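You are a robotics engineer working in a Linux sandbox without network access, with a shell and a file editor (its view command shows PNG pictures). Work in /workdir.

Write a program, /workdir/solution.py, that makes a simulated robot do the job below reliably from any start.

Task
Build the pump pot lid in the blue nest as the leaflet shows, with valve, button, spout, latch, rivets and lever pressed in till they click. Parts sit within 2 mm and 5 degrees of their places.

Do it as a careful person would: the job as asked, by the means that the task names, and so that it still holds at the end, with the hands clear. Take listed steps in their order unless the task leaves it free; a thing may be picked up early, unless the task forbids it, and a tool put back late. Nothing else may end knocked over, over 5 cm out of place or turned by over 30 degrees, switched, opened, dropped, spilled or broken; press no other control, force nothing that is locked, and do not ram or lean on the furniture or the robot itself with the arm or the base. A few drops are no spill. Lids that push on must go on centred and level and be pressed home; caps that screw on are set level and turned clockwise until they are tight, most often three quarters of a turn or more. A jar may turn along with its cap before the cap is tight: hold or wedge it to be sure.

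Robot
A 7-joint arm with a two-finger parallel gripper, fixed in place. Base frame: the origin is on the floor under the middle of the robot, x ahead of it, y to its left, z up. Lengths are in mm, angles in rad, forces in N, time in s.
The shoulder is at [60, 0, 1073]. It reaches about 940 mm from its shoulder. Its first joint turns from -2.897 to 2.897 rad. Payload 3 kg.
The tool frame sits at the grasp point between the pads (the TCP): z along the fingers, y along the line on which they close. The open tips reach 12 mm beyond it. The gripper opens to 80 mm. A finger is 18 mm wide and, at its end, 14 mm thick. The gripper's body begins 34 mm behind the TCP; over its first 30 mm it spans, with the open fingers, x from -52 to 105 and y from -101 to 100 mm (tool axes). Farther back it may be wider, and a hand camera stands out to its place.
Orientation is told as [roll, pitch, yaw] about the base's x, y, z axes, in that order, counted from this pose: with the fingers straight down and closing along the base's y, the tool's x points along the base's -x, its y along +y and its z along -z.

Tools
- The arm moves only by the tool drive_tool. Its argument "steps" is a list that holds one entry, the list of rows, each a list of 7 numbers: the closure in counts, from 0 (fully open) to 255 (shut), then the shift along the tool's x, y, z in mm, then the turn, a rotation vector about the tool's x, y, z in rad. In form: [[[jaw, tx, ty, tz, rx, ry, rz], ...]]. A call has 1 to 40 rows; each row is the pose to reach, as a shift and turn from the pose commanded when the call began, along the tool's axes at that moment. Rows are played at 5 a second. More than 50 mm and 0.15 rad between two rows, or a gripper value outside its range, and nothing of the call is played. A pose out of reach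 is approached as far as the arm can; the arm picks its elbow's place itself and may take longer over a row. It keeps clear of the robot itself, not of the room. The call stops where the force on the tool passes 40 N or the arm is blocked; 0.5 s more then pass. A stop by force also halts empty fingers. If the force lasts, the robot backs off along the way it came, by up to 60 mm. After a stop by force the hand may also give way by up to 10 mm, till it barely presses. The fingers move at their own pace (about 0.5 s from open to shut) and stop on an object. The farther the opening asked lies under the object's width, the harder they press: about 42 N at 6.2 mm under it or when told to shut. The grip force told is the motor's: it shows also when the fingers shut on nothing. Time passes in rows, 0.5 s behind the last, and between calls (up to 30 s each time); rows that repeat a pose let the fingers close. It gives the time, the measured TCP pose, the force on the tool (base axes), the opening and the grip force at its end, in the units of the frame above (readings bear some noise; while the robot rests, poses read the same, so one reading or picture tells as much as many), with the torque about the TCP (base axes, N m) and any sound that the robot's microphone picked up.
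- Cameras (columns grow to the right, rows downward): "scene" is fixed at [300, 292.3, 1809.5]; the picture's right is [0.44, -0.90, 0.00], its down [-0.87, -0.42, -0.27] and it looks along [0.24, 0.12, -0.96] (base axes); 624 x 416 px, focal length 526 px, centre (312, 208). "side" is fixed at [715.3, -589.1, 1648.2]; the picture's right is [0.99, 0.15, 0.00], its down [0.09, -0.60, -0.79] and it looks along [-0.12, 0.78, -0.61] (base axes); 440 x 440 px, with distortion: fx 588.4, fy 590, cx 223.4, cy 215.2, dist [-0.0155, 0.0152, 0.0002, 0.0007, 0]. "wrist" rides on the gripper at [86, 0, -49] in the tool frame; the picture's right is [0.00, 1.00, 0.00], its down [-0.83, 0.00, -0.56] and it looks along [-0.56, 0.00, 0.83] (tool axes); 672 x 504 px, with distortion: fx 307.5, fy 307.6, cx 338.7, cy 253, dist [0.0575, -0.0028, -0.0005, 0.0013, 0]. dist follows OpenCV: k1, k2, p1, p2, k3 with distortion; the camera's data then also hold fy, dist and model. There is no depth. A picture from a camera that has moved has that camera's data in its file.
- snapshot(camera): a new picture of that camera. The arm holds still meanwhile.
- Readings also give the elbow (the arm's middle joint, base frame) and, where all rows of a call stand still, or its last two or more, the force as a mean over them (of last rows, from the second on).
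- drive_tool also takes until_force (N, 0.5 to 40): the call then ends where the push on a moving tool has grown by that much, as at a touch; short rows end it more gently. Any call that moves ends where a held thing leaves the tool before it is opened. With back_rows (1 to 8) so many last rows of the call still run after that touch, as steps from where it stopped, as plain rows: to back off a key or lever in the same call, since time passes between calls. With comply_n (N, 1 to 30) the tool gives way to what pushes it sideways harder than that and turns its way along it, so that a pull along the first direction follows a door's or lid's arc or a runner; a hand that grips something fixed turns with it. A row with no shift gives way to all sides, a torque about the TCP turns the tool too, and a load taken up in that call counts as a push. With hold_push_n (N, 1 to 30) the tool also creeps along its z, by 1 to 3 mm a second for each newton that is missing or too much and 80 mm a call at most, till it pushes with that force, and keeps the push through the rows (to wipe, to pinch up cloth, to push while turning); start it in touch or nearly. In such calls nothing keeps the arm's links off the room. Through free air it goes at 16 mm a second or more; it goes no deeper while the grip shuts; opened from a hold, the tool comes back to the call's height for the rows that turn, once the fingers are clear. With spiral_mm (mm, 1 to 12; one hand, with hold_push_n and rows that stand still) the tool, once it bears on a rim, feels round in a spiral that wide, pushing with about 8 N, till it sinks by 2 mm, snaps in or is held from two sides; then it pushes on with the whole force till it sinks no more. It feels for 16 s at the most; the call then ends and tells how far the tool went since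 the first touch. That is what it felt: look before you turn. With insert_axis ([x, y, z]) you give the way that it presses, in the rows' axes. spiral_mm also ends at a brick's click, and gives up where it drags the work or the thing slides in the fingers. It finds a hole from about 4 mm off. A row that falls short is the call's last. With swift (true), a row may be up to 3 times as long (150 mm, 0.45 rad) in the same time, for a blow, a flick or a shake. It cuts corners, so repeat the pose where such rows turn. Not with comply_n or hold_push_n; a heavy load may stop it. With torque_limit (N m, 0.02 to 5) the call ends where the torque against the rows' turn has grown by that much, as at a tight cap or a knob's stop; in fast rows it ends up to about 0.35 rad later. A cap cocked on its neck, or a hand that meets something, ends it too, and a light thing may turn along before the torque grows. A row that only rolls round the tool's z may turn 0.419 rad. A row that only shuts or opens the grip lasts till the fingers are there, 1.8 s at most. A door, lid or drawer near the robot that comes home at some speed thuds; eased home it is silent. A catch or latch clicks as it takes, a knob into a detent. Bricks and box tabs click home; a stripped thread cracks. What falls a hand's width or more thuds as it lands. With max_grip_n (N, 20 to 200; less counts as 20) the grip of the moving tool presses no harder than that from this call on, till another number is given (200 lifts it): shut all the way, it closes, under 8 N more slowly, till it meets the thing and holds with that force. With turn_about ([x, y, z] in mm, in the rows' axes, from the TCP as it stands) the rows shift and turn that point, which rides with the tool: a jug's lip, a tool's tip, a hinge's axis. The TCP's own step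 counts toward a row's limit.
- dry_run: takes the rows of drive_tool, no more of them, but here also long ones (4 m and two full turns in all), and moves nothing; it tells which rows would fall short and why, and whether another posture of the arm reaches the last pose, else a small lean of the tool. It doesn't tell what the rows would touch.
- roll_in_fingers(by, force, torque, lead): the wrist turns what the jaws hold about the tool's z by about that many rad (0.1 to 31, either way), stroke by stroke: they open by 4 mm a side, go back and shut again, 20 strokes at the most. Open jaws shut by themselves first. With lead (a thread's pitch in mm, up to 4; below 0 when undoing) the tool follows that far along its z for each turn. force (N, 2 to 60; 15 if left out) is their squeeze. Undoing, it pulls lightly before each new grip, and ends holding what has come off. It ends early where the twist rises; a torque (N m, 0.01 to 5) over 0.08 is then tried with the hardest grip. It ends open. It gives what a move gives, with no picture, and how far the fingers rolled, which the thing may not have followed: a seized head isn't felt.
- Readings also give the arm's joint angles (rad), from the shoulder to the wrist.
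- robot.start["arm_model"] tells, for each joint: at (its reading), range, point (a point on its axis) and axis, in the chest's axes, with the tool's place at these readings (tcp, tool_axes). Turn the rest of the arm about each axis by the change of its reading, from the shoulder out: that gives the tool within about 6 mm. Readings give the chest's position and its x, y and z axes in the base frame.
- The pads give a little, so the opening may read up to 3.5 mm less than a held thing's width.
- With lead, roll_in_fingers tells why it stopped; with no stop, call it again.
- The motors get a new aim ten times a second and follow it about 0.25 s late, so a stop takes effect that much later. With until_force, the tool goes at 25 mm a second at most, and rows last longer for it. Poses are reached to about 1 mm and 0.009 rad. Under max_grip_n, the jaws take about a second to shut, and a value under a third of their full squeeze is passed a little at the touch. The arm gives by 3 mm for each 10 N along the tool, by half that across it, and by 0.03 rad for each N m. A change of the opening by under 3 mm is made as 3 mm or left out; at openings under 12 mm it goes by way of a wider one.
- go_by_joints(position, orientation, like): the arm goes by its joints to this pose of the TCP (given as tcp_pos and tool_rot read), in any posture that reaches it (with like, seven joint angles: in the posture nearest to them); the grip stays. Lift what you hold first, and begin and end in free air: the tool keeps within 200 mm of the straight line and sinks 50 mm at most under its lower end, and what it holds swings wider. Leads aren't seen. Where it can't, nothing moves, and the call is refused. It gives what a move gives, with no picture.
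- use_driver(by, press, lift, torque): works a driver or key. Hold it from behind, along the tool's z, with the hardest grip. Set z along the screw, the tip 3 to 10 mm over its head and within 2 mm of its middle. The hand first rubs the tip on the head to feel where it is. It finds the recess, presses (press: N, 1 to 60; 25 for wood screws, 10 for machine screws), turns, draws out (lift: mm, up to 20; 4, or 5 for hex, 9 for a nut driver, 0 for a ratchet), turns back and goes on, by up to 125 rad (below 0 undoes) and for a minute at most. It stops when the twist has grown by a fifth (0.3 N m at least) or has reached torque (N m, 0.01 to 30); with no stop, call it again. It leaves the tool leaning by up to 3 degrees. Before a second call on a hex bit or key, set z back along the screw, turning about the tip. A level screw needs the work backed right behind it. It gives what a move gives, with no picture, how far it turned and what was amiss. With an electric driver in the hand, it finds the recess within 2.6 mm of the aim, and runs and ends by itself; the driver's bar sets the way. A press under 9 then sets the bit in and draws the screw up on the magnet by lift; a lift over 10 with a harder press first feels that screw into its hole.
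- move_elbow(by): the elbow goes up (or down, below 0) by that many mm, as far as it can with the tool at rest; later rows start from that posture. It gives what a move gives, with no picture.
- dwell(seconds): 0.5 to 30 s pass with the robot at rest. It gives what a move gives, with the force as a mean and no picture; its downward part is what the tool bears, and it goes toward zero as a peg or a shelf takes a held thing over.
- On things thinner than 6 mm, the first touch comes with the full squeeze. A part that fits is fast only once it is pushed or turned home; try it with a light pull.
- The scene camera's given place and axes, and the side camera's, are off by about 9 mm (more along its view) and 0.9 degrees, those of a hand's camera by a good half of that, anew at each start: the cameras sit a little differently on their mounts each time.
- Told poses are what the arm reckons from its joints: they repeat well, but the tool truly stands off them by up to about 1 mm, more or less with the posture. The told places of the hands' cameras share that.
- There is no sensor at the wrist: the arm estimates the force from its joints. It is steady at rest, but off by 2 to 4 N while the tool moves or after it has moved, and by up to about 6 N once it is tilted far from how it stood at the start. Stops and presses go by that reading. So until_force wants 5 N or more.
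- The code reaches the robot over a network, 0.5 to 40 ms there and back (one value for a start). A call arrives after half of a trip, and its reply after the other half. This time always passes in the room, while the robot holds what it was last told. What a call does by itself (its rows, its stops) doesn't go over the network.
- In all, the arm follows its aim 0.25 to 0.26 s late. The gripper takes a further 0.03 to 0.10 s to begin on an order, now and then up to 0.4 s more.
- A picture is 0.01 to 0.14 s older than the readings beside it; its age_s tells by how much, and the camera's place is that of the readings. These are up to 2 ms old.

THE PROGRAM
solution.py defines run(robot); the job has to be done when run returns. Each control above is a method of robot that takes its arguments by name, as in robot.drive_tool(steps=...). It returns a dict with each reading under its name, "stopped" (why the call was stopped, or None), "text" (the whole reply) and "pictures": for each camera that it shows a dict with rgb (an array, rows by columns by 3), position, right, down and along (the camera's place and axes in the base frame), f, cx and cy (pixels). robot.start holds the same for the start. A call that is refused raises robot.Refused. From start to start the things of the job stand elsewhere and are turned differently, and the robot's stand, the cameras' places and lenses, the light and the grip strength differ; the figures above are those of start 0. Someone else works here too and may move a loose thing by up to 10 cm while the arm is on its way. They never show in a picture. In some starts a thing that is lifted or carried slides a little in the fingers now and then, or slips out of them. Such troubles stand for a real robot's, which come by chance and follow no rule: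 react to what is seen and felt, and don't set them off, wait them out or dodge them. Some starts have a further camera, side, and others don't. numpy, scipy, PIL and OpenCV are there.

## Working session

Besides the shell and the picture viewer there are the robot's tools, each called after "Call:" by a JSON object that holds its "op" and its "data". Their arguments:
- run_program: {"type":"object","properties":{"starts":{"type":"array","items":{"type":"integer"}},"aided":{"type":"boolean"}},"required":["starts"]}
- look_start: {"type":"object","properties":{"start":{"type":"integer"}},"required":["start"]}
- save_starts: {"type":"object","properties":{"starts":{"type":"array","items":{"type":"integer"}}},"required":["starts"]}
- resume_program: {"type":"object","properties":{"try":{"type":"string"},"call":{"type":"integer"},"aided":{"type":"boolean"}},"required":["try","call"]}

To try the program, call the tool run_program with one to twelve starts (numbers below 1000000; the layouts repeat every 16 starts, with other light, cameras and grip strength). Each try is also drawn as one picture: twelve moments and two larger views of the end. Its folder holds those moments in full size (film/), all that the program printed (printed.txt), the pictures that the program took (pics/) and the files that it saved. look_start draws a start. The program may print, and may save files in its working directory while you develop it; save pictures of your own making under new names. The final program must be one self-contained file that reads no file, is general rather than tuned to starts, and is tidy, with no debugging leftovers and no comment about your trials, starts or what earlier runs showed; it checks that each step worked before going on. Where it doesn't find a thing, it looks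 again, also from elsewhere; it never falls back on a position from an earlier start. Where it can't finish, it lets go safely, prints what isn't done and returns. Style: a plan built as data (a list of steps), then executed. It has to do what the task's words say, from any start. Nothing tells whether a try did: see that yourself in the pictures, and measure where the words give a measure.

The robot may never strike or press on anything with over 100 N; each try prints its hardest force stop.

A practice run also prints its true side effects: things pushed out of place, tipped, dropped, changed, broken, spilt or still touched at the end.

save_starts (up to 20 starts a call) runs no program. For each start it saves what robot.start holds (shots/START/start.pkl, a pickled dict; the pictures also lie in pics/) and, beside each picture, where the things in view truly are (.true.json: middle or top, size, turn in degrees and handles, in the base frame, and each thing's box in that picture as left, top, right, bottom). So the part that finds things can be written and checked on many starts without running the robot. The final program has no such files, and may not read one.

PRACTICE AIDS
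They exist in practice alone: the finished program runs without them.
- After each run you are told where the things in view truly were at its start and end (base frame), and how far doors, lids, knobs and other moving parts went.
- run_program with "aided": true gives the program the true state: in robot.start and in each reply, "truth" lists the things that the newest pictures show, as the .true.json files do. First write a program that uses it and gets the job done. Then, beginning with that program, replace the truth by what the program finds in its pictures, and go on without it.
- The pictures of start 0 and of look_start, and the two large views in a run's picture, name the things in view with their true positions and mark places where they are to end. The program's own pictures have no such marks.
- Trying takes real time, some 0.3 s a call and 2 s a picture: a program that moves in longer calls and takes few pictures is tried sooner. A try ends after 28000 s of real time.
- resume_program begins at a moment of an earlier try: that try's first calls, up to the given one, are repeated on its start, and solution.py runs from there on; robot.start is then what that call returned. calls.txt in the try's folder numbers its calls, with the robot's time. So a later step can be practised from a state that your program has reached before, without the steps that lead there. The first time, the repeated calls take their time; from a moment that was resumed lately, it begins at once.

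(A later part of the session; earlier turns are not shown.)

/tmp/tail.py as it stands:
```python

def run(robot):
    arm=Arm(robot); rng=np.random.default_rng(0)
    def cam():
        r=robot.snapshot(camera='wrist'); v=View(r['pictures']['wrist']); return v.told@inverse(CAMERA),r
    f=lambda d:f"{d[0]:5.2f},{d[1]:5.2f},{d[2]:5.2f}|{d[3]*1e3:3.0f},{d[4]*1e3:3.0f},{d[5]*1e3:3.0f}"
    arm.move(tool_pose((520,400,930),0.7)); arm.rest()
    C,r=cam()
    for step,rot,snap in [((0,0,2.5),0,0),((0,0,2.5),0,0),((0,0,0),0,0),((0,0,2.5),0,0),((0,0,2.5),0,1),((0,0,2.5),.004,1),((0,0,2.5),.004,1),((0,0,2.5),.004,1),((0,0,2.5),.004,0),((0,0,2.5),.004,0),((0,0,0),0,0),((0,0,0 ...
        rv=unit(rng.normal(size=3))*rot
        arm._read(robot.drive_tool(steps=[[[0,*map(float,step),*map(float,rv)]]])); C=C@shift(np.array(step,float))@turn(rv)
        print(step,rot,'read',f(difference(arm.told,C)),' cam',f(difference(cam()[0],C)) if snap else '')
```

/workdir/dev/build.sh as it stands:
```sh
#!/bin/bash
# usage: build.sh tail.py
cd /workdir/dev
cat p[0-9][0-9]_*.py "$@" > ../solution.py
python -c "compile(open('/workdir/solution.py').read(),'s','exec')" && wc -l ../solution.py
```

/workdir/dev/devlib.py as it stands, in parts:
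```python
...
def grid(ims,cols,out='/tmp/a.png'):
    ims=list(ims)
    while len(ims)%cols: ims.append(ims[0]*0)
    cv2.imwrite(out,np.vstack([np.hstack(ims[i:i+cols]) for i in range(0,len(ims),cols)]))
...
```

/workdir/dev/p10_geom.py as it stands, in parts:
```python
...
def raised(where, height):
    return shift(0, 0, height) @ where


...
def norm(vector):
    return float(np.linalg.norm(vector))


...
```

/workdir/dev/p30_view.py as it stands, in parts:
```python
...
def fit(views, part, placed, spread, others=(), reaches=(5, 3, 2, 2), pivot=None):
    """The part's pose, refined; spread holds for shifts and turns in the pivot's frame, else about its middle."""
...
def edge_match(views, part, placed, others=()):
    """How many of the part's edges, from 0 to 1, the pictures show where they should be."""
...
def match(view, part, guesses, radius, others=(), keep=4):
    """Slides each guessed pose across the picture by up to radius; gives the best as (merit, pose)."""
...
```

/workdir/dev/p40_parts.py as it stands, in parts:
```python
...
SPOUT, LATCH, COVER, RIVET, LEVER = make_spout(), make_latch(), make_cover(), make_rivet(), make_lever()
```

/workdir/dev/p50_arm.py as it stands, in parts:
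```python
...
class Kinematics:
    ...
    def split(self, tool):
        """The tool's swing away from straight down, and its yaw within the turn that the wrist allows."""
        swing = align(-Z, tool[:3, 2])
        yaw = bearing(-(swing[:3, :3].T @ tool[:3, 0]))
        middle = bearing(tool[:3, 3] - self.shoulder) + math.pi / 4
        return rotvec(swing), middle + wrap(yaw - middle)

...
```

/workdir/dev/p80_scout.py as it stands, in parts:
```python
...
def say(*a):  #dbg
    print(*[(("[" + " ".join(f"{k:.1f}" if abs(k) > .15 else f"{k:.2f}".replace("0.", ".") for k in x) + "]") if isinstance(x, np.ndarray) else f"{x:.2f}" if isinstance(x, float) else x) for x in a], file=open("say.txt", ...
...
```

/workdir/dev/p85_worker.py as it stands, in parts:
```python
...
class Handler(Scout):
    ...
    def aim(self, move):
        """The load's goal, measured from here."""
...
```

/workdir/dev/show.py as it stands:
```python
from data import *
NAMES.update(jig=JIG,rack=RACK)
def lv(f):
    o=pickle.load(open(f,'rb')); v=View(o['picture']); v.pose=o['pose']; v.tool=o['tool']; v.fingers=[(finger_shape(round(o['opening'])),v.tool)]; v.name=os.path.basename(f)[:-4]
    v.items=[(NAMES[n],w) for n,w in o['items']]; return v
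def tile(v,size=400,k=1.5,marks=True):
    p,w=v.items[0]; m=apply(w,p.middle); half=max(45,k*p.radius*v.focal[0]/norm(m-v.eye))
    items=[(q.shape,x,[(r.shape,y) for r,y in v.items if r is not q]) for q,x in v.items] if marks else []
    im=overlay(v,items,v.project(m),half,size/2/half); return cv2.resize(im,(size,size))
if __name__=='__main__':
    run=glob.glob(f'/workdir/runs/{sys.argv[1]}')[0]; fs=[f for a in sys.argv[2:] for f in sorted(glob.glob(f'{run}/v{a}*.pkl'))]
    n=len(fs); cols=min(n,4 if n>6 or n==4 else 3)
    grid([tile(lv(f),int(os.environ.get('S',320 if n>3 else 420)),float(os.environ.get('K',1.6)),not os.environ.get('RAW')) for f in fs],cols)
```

View /tmp/a.png

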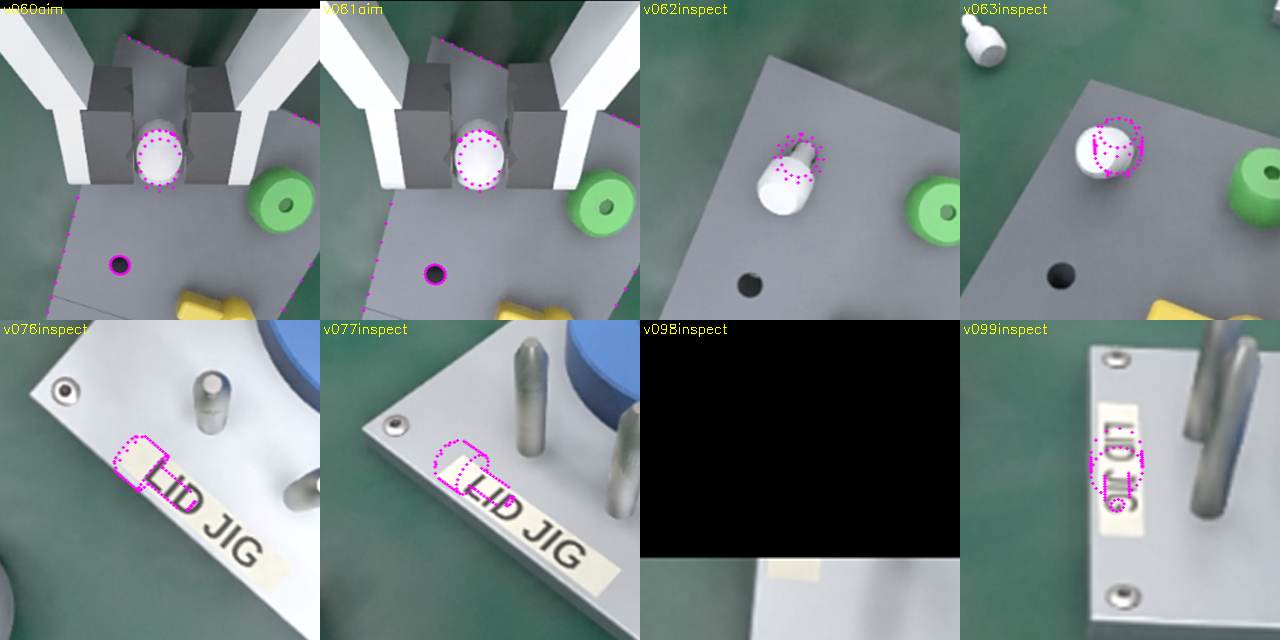

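```bash
cd /workdir/runs; sed -n 822,836p 020_start26/log.txt | cut -c1-170; grep -v -E "search|inspect|hover| base" 020_start26/say.txt | sed -n '/move rivet/,$p' | grep -v -E "isn.t where|0.96 w 24" | sed -n 14,60p | cut -c1-130; python3 - <<'E'
import glob,re,collections,numpy as np
S=collections.defaultdict(list); F=collections.defaultdict(list)
for f in glob.glob('020_*/say.txt'):
    for l in open(f):
        m=re.match(r'inspect (\w+) (\d+) (\[.*\]) err \[(.*)\]',l)
        if m and m[4]:
            c=max(eval(m[3])); e=np.linalg.norm([float(x) for x in m[4].split()])
            (S if e<5 else F)[m[1]].append(c[0]) if c[1]<40 else 0
for k in S: print(k,len(S[k]),sorted(S[k])[:7],'false',sorted(F[k])[-6:])
E
```

```text
1996.8 [586.4 295.5 819.8] [-3.6, -2.1, -3.8] 11.4 [0.4, 0.53, 0.02, 2.2, 2.43, 0.79, 0.28] []
1997.7 [586.3 295.5 819.9] [-3.6, -2.2, -3.9] 11.4 [0.4, 0.53, 0.02, 2.2, 2.43, 0.79, 0.28] []
2000.3 [586.  295.2 828.8] [-4.1, -1.0, -4.4] 11.4 [0.4, 0.5, 0.02, 2.21, 2.42, 0.78, 0.29] []
2001.3 [585.7 294.2 829.8] [-3.6, -1.7, -3.4] 11.4 [0.41, 0.49, 0.02, 2.19, 2.39, 0.69, 0.34] []
2002.3 [586.7 294.2 825.3] [-3.4, -1.1, -3.6] 11.4 [0.41, 0.51, 0.02, 2.19, 2.39, 0.69, 0.34] []
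2003.2 [586.7 294.1 825.3] [-3.8, -1.1, -3.6] 11.4 [0.41, 0.51, 0.02, 2.19, 2.39, 0.69, 0.34] []
2004.8 [586.1 295.2 825.2] [-3.3, -0.8, -3.7] 11.4 [0.42, 0.51, 0.02, 2.19, 2.41, 0.69, 0.32] []
2006.2 [586.6 294.7 820.2] [-3.5, -0.8, -3.8] 11.4 [0.42, 0.52, 0.02, 2.18, 2.43, 0.69, 0.3] []
2008.0 [586.6 294.8 809.4] [-4.1, -1.0, -4.6] 11.4 [0.42, 0.55, 0.02, 2.17, 2.44, 0.71, 0.29] []
2009.5 [586.5 294.9 809.4] [-4.0, -1.0, -4.6] 19.4 [0.42, 0.55, 0.02, 2.17, 2.44, 0.71, 0.29] []
2011.7 [585.8 294.4 844.7] [-4.5, -2.5, -4.7] 19.4 [0.41, 0.46, 0.03, 2.21, 2.4, 0.66, 0.34] ['heard: thud, thud']
2014.3 [551.3 278.4 826.6] [-2.1, -1.5, -4.2] 19.4 [0.44, 0.44, 0.01, 2.21, 1.39, 0.55, -0.03] []
2016.6 [562.9 257.5 831.6] [-2.2, -2.0, -1.9] 19.4 [0.46, 0.42, 0.0, 2.21, 0.38, 0.44, -0.4] []
2019.0 [575.7 276.5 850.4] [-1.2, -0.8, -2.2] 19.4 [0.48, 0.4, -0.0, 2.22, -0.65, 0.33, -0.76] []
2021.3 [547.7 301.3 852.5] [-1.8, -1.0, -2.8] 19.4 [0.5, 0.39, -0.02, 2.22, -1.69, 0.22, -1.11] []
 load 56 0.77 [.04 -.13 0.3] [-.01 -.00 -.00] err [-0.3 1.0 0.4]
 near [0.4 -0.6] [0.3 -0.5]
 down [0.6 -0.4 0.2] [-1.7 -1.9 4.7] []
 move rivet 3.54 w 13 lean -25 65 short 6.03 RACK
 grip 11.40 13 [0.3 0.2 -.07]
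 load 60 0.64 [0.4 -.04 -5.4] [.01 .06 .00] err [2.3 -.10 -4.3]
 load 61 0.76 [0.3 0.2 -8.0] [.01 .01 .00] err [2.5 1.2 -11.9]
 near [0.2 .12] [-0.2 -.12]
 down [0.2 -0.2 6.8] [-1.1 2.7 -1.8] []
 move rivet 1.06 w 24.20 lean 5 5 short 0.00 ASIDE
 move rivet 2.63 w 6 lean -35 35 short 0.00 ASIDE
 move rivet 4.74 w 6 lean 45 -27 short 0.00 ASIDE
 grip 4.20 6 [.07 -0.2 -0.2]
REFUSED 20.00 [547.8 585.1 900.8] [418.2 409.9 792.9] [1.0 0.6 .00 2.4 0.7 -0.3 .01]
REFUSED 45.00 [547.8 585.1 900.8] [418.2 409.9 792.9] [1.0 0.6 .00 2.4 0.7 -0.3 .01]
 load 159 0.72 [0.3 0.5 -1.1] [-.02 -.02 .00] err [.10 1.6 -0.2]
 near [0.2 -0.5] [.09 0.2]
 down [.01 .04 -.06] [-1.5 -0.2 -0.8] ['stopped in row 2: touch']
GONE rivet
 move rivet 2.84 w 6 lean -30 40 short 2.67 ASIDE
 grip 4.60 6 [-0.8 0.4 -0.3]
 load 165 0.84 [-0.2 0.8 0.2] [-.01 -.01 .00] err [-0.5 1.8 0.3]
 near [0.2 .02] [-0.2 .08]
 down [-0.2 .07 2.9] [0.2 1.6 -0.5] []
GONE rivet
 move rivet 3.77 w 13 lean -30 60 short 7.00 RACK
 grip 11.40 13 [-.15 0.2 0.6]
 load 177 0.71 [-0.2 0.5 -.07] [.01 -.00 -.00] err [1.1 0.8 0.9]
 near [.09 -.12] [-0.3 1.2]
 down [-2.0 2.0 14.7] [-2.7 2.4 .00] ['stopped in row 4: touch']
 FEEL [1.4 -0.3 5.7] [-.10 2.1 -1.1] ['since the first touch: [3.1, -2.3, -8.5]', 'd bears again, or is held from two sides']
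 move rivet 0.11 w 13 lean 0 0 short 0.00 ASIDE
 grip 11.40 13 [-0.5 -0.3 .14]
 load 183 0.74 [0.4 .04 .08] [-.01 .06 .00] err [0.2 0.8 0.5]
 load 184 0.75 [.02 -.03 .02] [-.00 -.00 .00] err [-.10 1.6 0.2]
 near [.07 -0.4] [.03 0.2]
 down [-.07 0.2 0.3] [0.8 -2.6 -3.4] ['stopped in row 2: touch']
 move rivet 3.93 w 13 lean -25 65 short 6.03 RACK
 grip 11.40 13 [-.13 0.9 0.3]
 load 188 0.67 [0.4 0.7 -3.8] [.00 .07 .00] err [1.1 3.3 -3.3]
 load 189 0.72 [-.07 0.2 -8.0] [.01 .01 .00] err [1.8 3.6 -12.1]
 near [.03 .12] [-.13 -.12]
 down [0.4 -0.2 6.3] [-3.7 -2.8 -3.2] []
 move rivet 2.55 w 6 lean -40 30 short 0.27 ASIDE
 grip 4.60 6 [-0.3 1.1 0.7]
 load 193 0.77 [-0.5 0.3 0.5] [-.01 .00 .00] err [-0.4 1.4 0.5]
 near [-0.7 .07] [-.06 0.9]
spout 43 [0.57, 0.57, 0.6, 0.61, 0.61, 0.61, 0.62] false [0.26, 0.28, 0.3]
latch 52 [0.63, 0.66, 0.7, 0.71, 0.74, 0.75, 0.77] false []
rivet 182 [0.42, 0.52, 0.55, 0.57, 0.6, 0.63, 0.64] false [0.55, 0.55, 0.56, 0.56, 0.63, 0.7]
button 14 [0.72, 0.75, 0.77, 0.78, 0.78, 0.78, 0.8] false []
housing 19 [0.61, 0.66, 0.69, 0.7, 0.72, 0.72, 0.75] false []
valve 9 [0.71, 0.74, 0.75, 0.78, 0.79, 0.8, 0.81] false []
spring 9 [0.48, 0.48, 0.51, 0.55, 0.57, 0.61, 0.62] false []
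bellows 10 [0.79, 0.79, 0.8, 0.81, 0.81, 0.82, 0.83] false []
cover 11 [0.78, 0.79, 0.79, 0.79, 0.79, 0.81, 0.81] false []
lever 7 [0.75, 0.76, 0.79, 0.81, 0.85, 0.86, 0.86] false []
```

```bash
cd /workdir/runs; python3 - <<'E'
import glob,re,collections,numpy as np
S=collections.defaultdict(list)
for f in sorted(glob.glob('01[579]_*/say.txt')+glob.glob('020_*/say.txt')):
    cur=None
    for l in open(f):
        w=l.split()
        if w[0]=='move':
            cur=None
            if w[-1]=='RACK': cur=dict(feel=0,err=None,down=0,slide=0); S[(w[1],'up' if float(w[7])>0 else 'low')].append(cur)
        if cur is None: continue
        if w[0]=='load':
            v=re.findall(r'\[(.*?)\]',l); cur['err']=[float(x) for x in v[2].split()]; cur['slide']+=np.linalg.norm([float(x) for x in v[0].split()])
        if w[0]=='down': cur['down']+=1
        if w[0]=='FEEL': cur['feel']+=1
for k,v in S.items():
    v=[c for c in v if c['down']]
    print(k,len(v),'feel',sum(c['feel']>0 for c in v),'|errz|>3:',[(round(c['err'][2]),round(c['slide'])) for c in v if abs(c['err'][2])>3])
E
cd ../dev; cat > t4.py <<'E'
from show import *
ims=[]
for r,n in (('020_start26',48),('020_start26',59),('020_start26',176),('020_start26',187)):
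    run='/workdir/runs/'+r
    h=lv(glob.glob(f'{run}/v{n:03d}hover.pkl')[0]); v=lv(glob.glob(f'{run}/v{n+1:03d}aim.pkl')[0])
    w=v.items[0][1]; v.items=v.items[:1]
    sc=[]
    for dz in (0,2,4,6,8):
        g=fit([v],RIVET,raised(w,dz),(0.4, 0.3, 0.4, 0.03, 0.02, 0.01),(),(3,2,2),v.tool); sc.append(round(edge_match([v],RIVET,g),2))
    print(n,sc)
    ims+=[tile(v,320,1.0),tile(v,320,1.0,False)]
grid(ims,4)
E
python3 t4.py
```

```text
('spout', 'up') 14 feel 3 |errz|>3: [(-3, 3), (-3, 3), (-4, 6), (-7, 8), (-4, 3), (-6, 6)]
('latch', 'low') 28 feel 3 |errz|>3: []
('rivet', 'up') 44 feel 8 |errz|>3: [(-6, 5), (-4, 3), (-5, 6), (-4, 5), (-12, 12), (-13, 13), (-8, 8), (-8, 8), (-8, 8), (-4, 4), (-8, 9), (-5, 5), (-15, 15), (-12, 13), (-12, 12), (-11, 10), (-5, 6), (-11, 11), (-13, 13), (-12, 13), (-5, 5), (-16, 15), (-4, 4), (-4, 5)]
('rivet', 'low') 56 feel 7 |errz|>3: []
('spout', 'low') 14 feel 4 |errz|>3: []
('latch', 'up') 4 feel 1 |errz|>3: []
48 [0.64, 0.62, 0.62, 0.6, 0.5]
59 [0.64, 0.63, 0.58, 0.54, 0.5]
176 [0.74, 0.68, 0.51, 0.48, 0.37]
187 [0.67, 0.61, 0.55, 0.54, 0.51]
```

View /tmp/a.png

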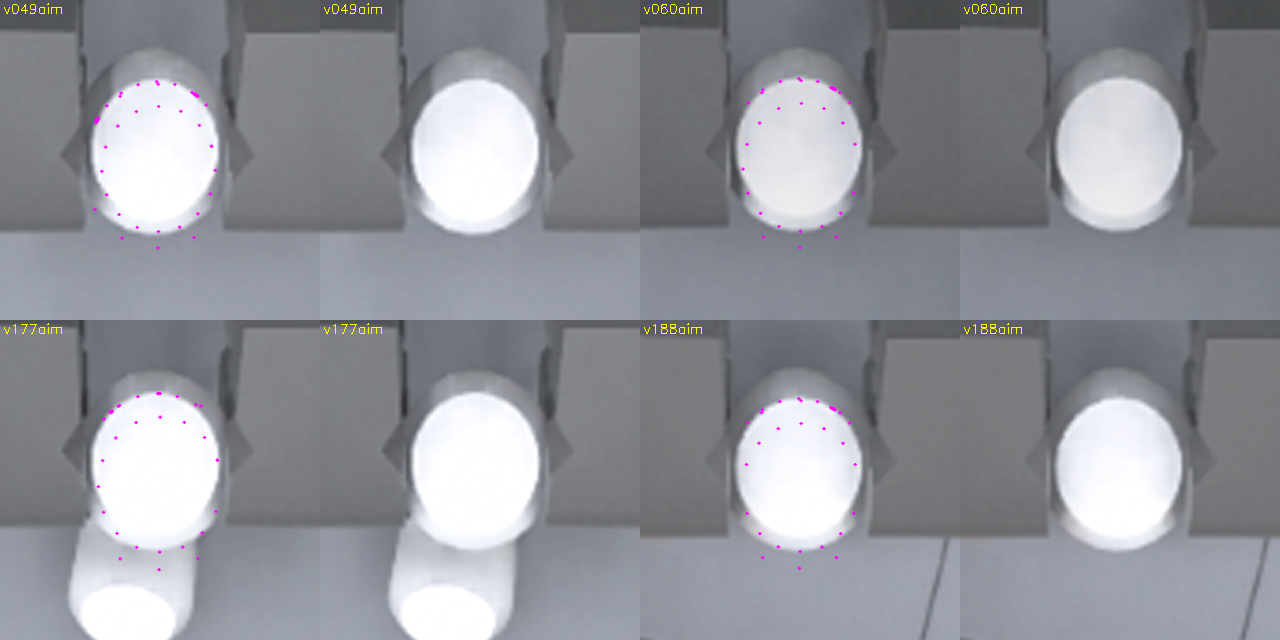

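```bash
cd /workdir/runs; grep -n -v -E " base| near" 020_start28/say.txt | sed -n '/move rivet/,$p' | cut -c1-130 | awk '/TROUBLE/{n++} n<7' | tail -42; grep -B3 "met something" 020_start28/say.txt | grep -E "move|hover" | cut -c1-90 | awk 'NR%12<2'
```

```text
123:TROUBLE the rivet isn't where it was
124:inspect rivet 103 [(0.37, 1), (0.36, 11), (0.65, 242), (0.49, 29)] err [-286.4 266.3 -21.8]
125:inspect rivet 105 [(0.0, 0)] err [-286.4 266.3 -21.8]
126: move rivet 1.00 w 24.20 lean 0 0 short 0.00 ASIDE
127: hover 107 0.26 [-0.5 0.3 -.05]
128:TROUBLE the rivet isn't where it was
129:inspect rivet 108 [(0.34, 1), (0.4, 8), (0.41, 30)] err [-86.6 128.4 -8.0]
130:search rivet 0.58
131:inspect rivet 112 [(0.5, 0), (0.53, 7), (0.68, 250), (0.64, 247)] err [-313.8 242.8 -21.8]
132: move rivet 2.49 w 13 lean -30 40 short 4.52 ASIDE
133: hover 114 0.17 [.12 -0.3 -.05]
134:TROUBLE the rivet isn't where it was
135:inspect rivet 115 [(0.21, 1), (0.36, 7), (0.47, 20)] err [-100.4 142.4 -15.5]
136:search rivet 0.74
137:inspect rivet 119 [(0.14, 1), (0.22, 6)] err [3.1 -2.1 6.0]
138:search rivet 0.52
139:inspect rivet 125 [(0.24, 1), (0.43, 6), (0.46, 14), (0.45, 13)] err [-99.8 141.9 -15.8]
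140:search rivet 0.49
141:inspect rivet 127 [(0.28, 1), (0.2, 12)] err [1.8 -1.6 6.0]
142:search rivet 0.45
143:inspect rivet 129 [(0.37, 2), (0.5, 1), (0.5, 1)] err [-469.7 573.1 -21.7]
144:inspect rivet 131 [(0.82, 0)] err [-0.2 -1.3 0.9]
145: move rivet 2.38 w 13 lean 25 25 short 0.67 ASIDE
146: hover 133 0.90 [.01 .09 .00]
147: grip 11.30 13 [0.2 .02 -.09]
148: load 134 0.83 [-.15 .06 .06] [-.01 .01 .00] err [-0.8 -1.4 1.0]
150: down [-0.5 .06 1.1] [0.8 .10 -1.8] []
151:inspect rivet 135 [(0.88, 2)] err [-0.7 -1.7 .10]
152: move rivet 3.95 w 13 lean -25 65 short 6.03 RACK
153: hover 137 0.80 [-0.2 -0.2 0.2]
154: grip 11.30 13 [0.2 0.3 0.7]
155: load 138 0.61 [0.8 0.4 -3.8] [-.02 .07 -.00] err [1.4 1.2 -3.4]
157: load 139 0.64 [.02 -.02 .01] [-.00 .00 -.00] err [1.7 0.4 -3.9]
160: down [-0.6 .13 11.0] [1.0 1.9 2.4] ['stopped in row 5: touch']
161: FEEL [-1.9 4.4 6.1] [-2.7 1.0 8.7] ['since the first touch: [-1.9, 4.7, -4.5]']
162:inspect rivet 140 [(0.19, 1), (0.84, 12)] err [-.10 -1.6 0.5]
163: move rivet 4.51 w 13 lean -25 65 short 6.45 RACK
164: hover 142 0.78 [.10 0.2 -.14]
165:TROUBLE the fingers met something at the rivet
166:inspect rivet 143 [(0.87, 1)] err [-0.6 -1.8 0.8]
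167: move rivet 4.36 w 13 lean -25 65 short 6.45 RACK
168: hover 145 0.80 [.05 0.2 -.12]
 move rivet 4.51 w 13 lean -25 65 short 6.45 RACK
 hover 157 0.82 [-.09 .12 -.04]
 move rivet 4.52 w 13 lean -30 60 short 7.00 RACK
 hover 175 0.83 [.06 .06 -.08]
 move rivet 4.40 w 13 lean -25 65 short 6.45 RACK
 hover 193 0.80 [.11 -.00 -.06]
 move rivet 4.28 w 13 lean -25 65 short 6.45 RACK
 hover 268 0.85 [.12 .08 -.01]
 move rivet 3.98 w 13 lean 45 -45 short 6.64 RACK
```

```bash
cd /workdir/dev; K=5 python3 show.py 020_start28 119 120 140 141 142 145 143 144; python3 - <<'E'
import re
L=open('/workdir/runs/020_start28/log.txt').read().split('\n')
idx=[i for i,l in enumerate(L) if 'touch' in l and ' 19.4 ' in l or 'touch' in l and ' 19.2 ' in l or 'touch' in l and ' 19.3 ' in l]
print(len(idx))
for l in L[idx[3]-4:idx[3]+2]: print(l[:150])
for i in idx[::4]: print(L[i][:150])
E
sed -n 90,118p ../runs/020_start28/say.txt | grep -E "move|load|down|FEEL|inspect" | cut -c1-120 | head -12
```

```text
0
 load 65 0.72 [-.10 0.3 -8.0] [.01 .01 .00] err [1.2 1.2 -15.6]
 down [.13 -0.2 6.6] [2.0 1.0 2.1] []
inspect rivet 66 [(0.41, 3), (0.44, 17), (0.44, 17)] err [1.8 -1.9 6.9]
inspect rivet 70 [(0.46, 1), (0.46, 4), (0.47, 4), (0.43, 28)] err [-91.1 130.6 -14.2]
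inspect rivet 72 [(0.28, 1), (0.26, 6), (0.66, 289), (0.45, 69)] err [-287.8 273.2 -21.8]
inspect rivet 74 [(0.42, 2), (0.35, 11)] err [4.5 -1.0 -1.9]
inspect rivet 80 [(0.29, 6), (0.41, 4), (0.48, 4), (0.43, 27)] err [-100.1 142.0 -16.0]
 move rivet 3.45 w 24.20 lean -7 -5 short 0.00 ASIDE
inspect rivet 83 [(0.38, 0), (0.36, 1)] err [-100.4 142.2 -15.9]
inspect rivet 87 [(0.11, 2), (0.22, 7)] err [5.0 3.5 0.5]
inspect rivet 89 [(0.46, 1), (0.49, 8), (0.69, 224)] err [-303.6 257.5 -21.8]
 move rivet 0.94 w 24.20 lean 5 5 short 0.00 ASIDETraceback (most recent call last):
  File "<stdin>", line 5, in <module>
IndexError: list index out of range
```

```bash
cd /workdir/dev; ./build.sh; wc -l p*.py ../solution.py; ls; ls ../runs | tail -30
```

```text
2140 ../solution.py
    96 p10_geom.py
   173 p20_shape.py
   301 p30_view.py
   182 p40_parts.py
   233 p50_arm.py
   267 p60_bench.py
   256 p70_plan.py
   239 p80_scout.py
   339 p85_worker.py
    54 p90_main.py
  2140 ../solution.py
  4280 total
bak
base.py
build.sh
c1.py
cal0.pkl
cal1.pkl
cal10.pkl
cal11.pkl
cal12.pkl
cal13.pkl
cal14.pkl
cal15.pkl
cal2.pkl
cal3.pkl
cal4.pkl
cal5.pkl
cal6.pkl
cal7.pkl
cal8.pkl
cal9.pkl
cam.py
d1.py
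d2.py
d3.py
d4.py
d5.py
d6.py
data.py
devlib.py
e.py
e1.py
ed.py
found0.pkl
found1.pkl
found10.pkl
found11.pkl
found12.pkl
found13.pkl
found14.pkl
found15.pkl
found2.pkl
found3.pkl
found4.pkl
found5.pkl
found6.pkl
found7.pkl
found8.pkl
found9.pkl
g1.py
g2.py
gt0.pkl
gt1.pkl
gt10.pkl
gt11.pkl
gt12.pkl
gt13.pkl
gt14.pkl
gt15.pkl
gt2.pkl
gt3.pkl
gt4.pkl
gt5.pkl
gt6.pkl
gt7.pkl
gt8.pkl
gt9.pkl
k1.py
k2.py
k3.py
k4.py
m1.py
m2.py
m3.py
m4.py
m5.py
m6.py
m7.py
meas.py
mont.py
p10_geom.py
p20_shape.py
p30_view.py
p40_parts.py
p50_arm.py
p60_bench.py
p7.pkl
p70_plan.py
p80_scout.py
p85_worker.py
p90_main.py
s1.py
s2.py
say.txt
show.py
st.py
t1.py
t2.py
t3.py
t4.py
tail_collect.py
tail_j.py
true13.pkl
w1.py
w2.py
w3.py
w4.py
w5.py
w6.py
015_start11
015_start12
015_start14
015_start2
015_start4
016_start11
017_start0
017_start1
017_start11
017_start14
017_start3
017_start5
018_start1
019_start13
019_start15
019_start6
019_start7
019_start8
019_start9
020_start17
020_start18
020_start20
020_start21
020_start23
020_start24
020_start26
020_start28
020_start29
020_start30
021_start24
```

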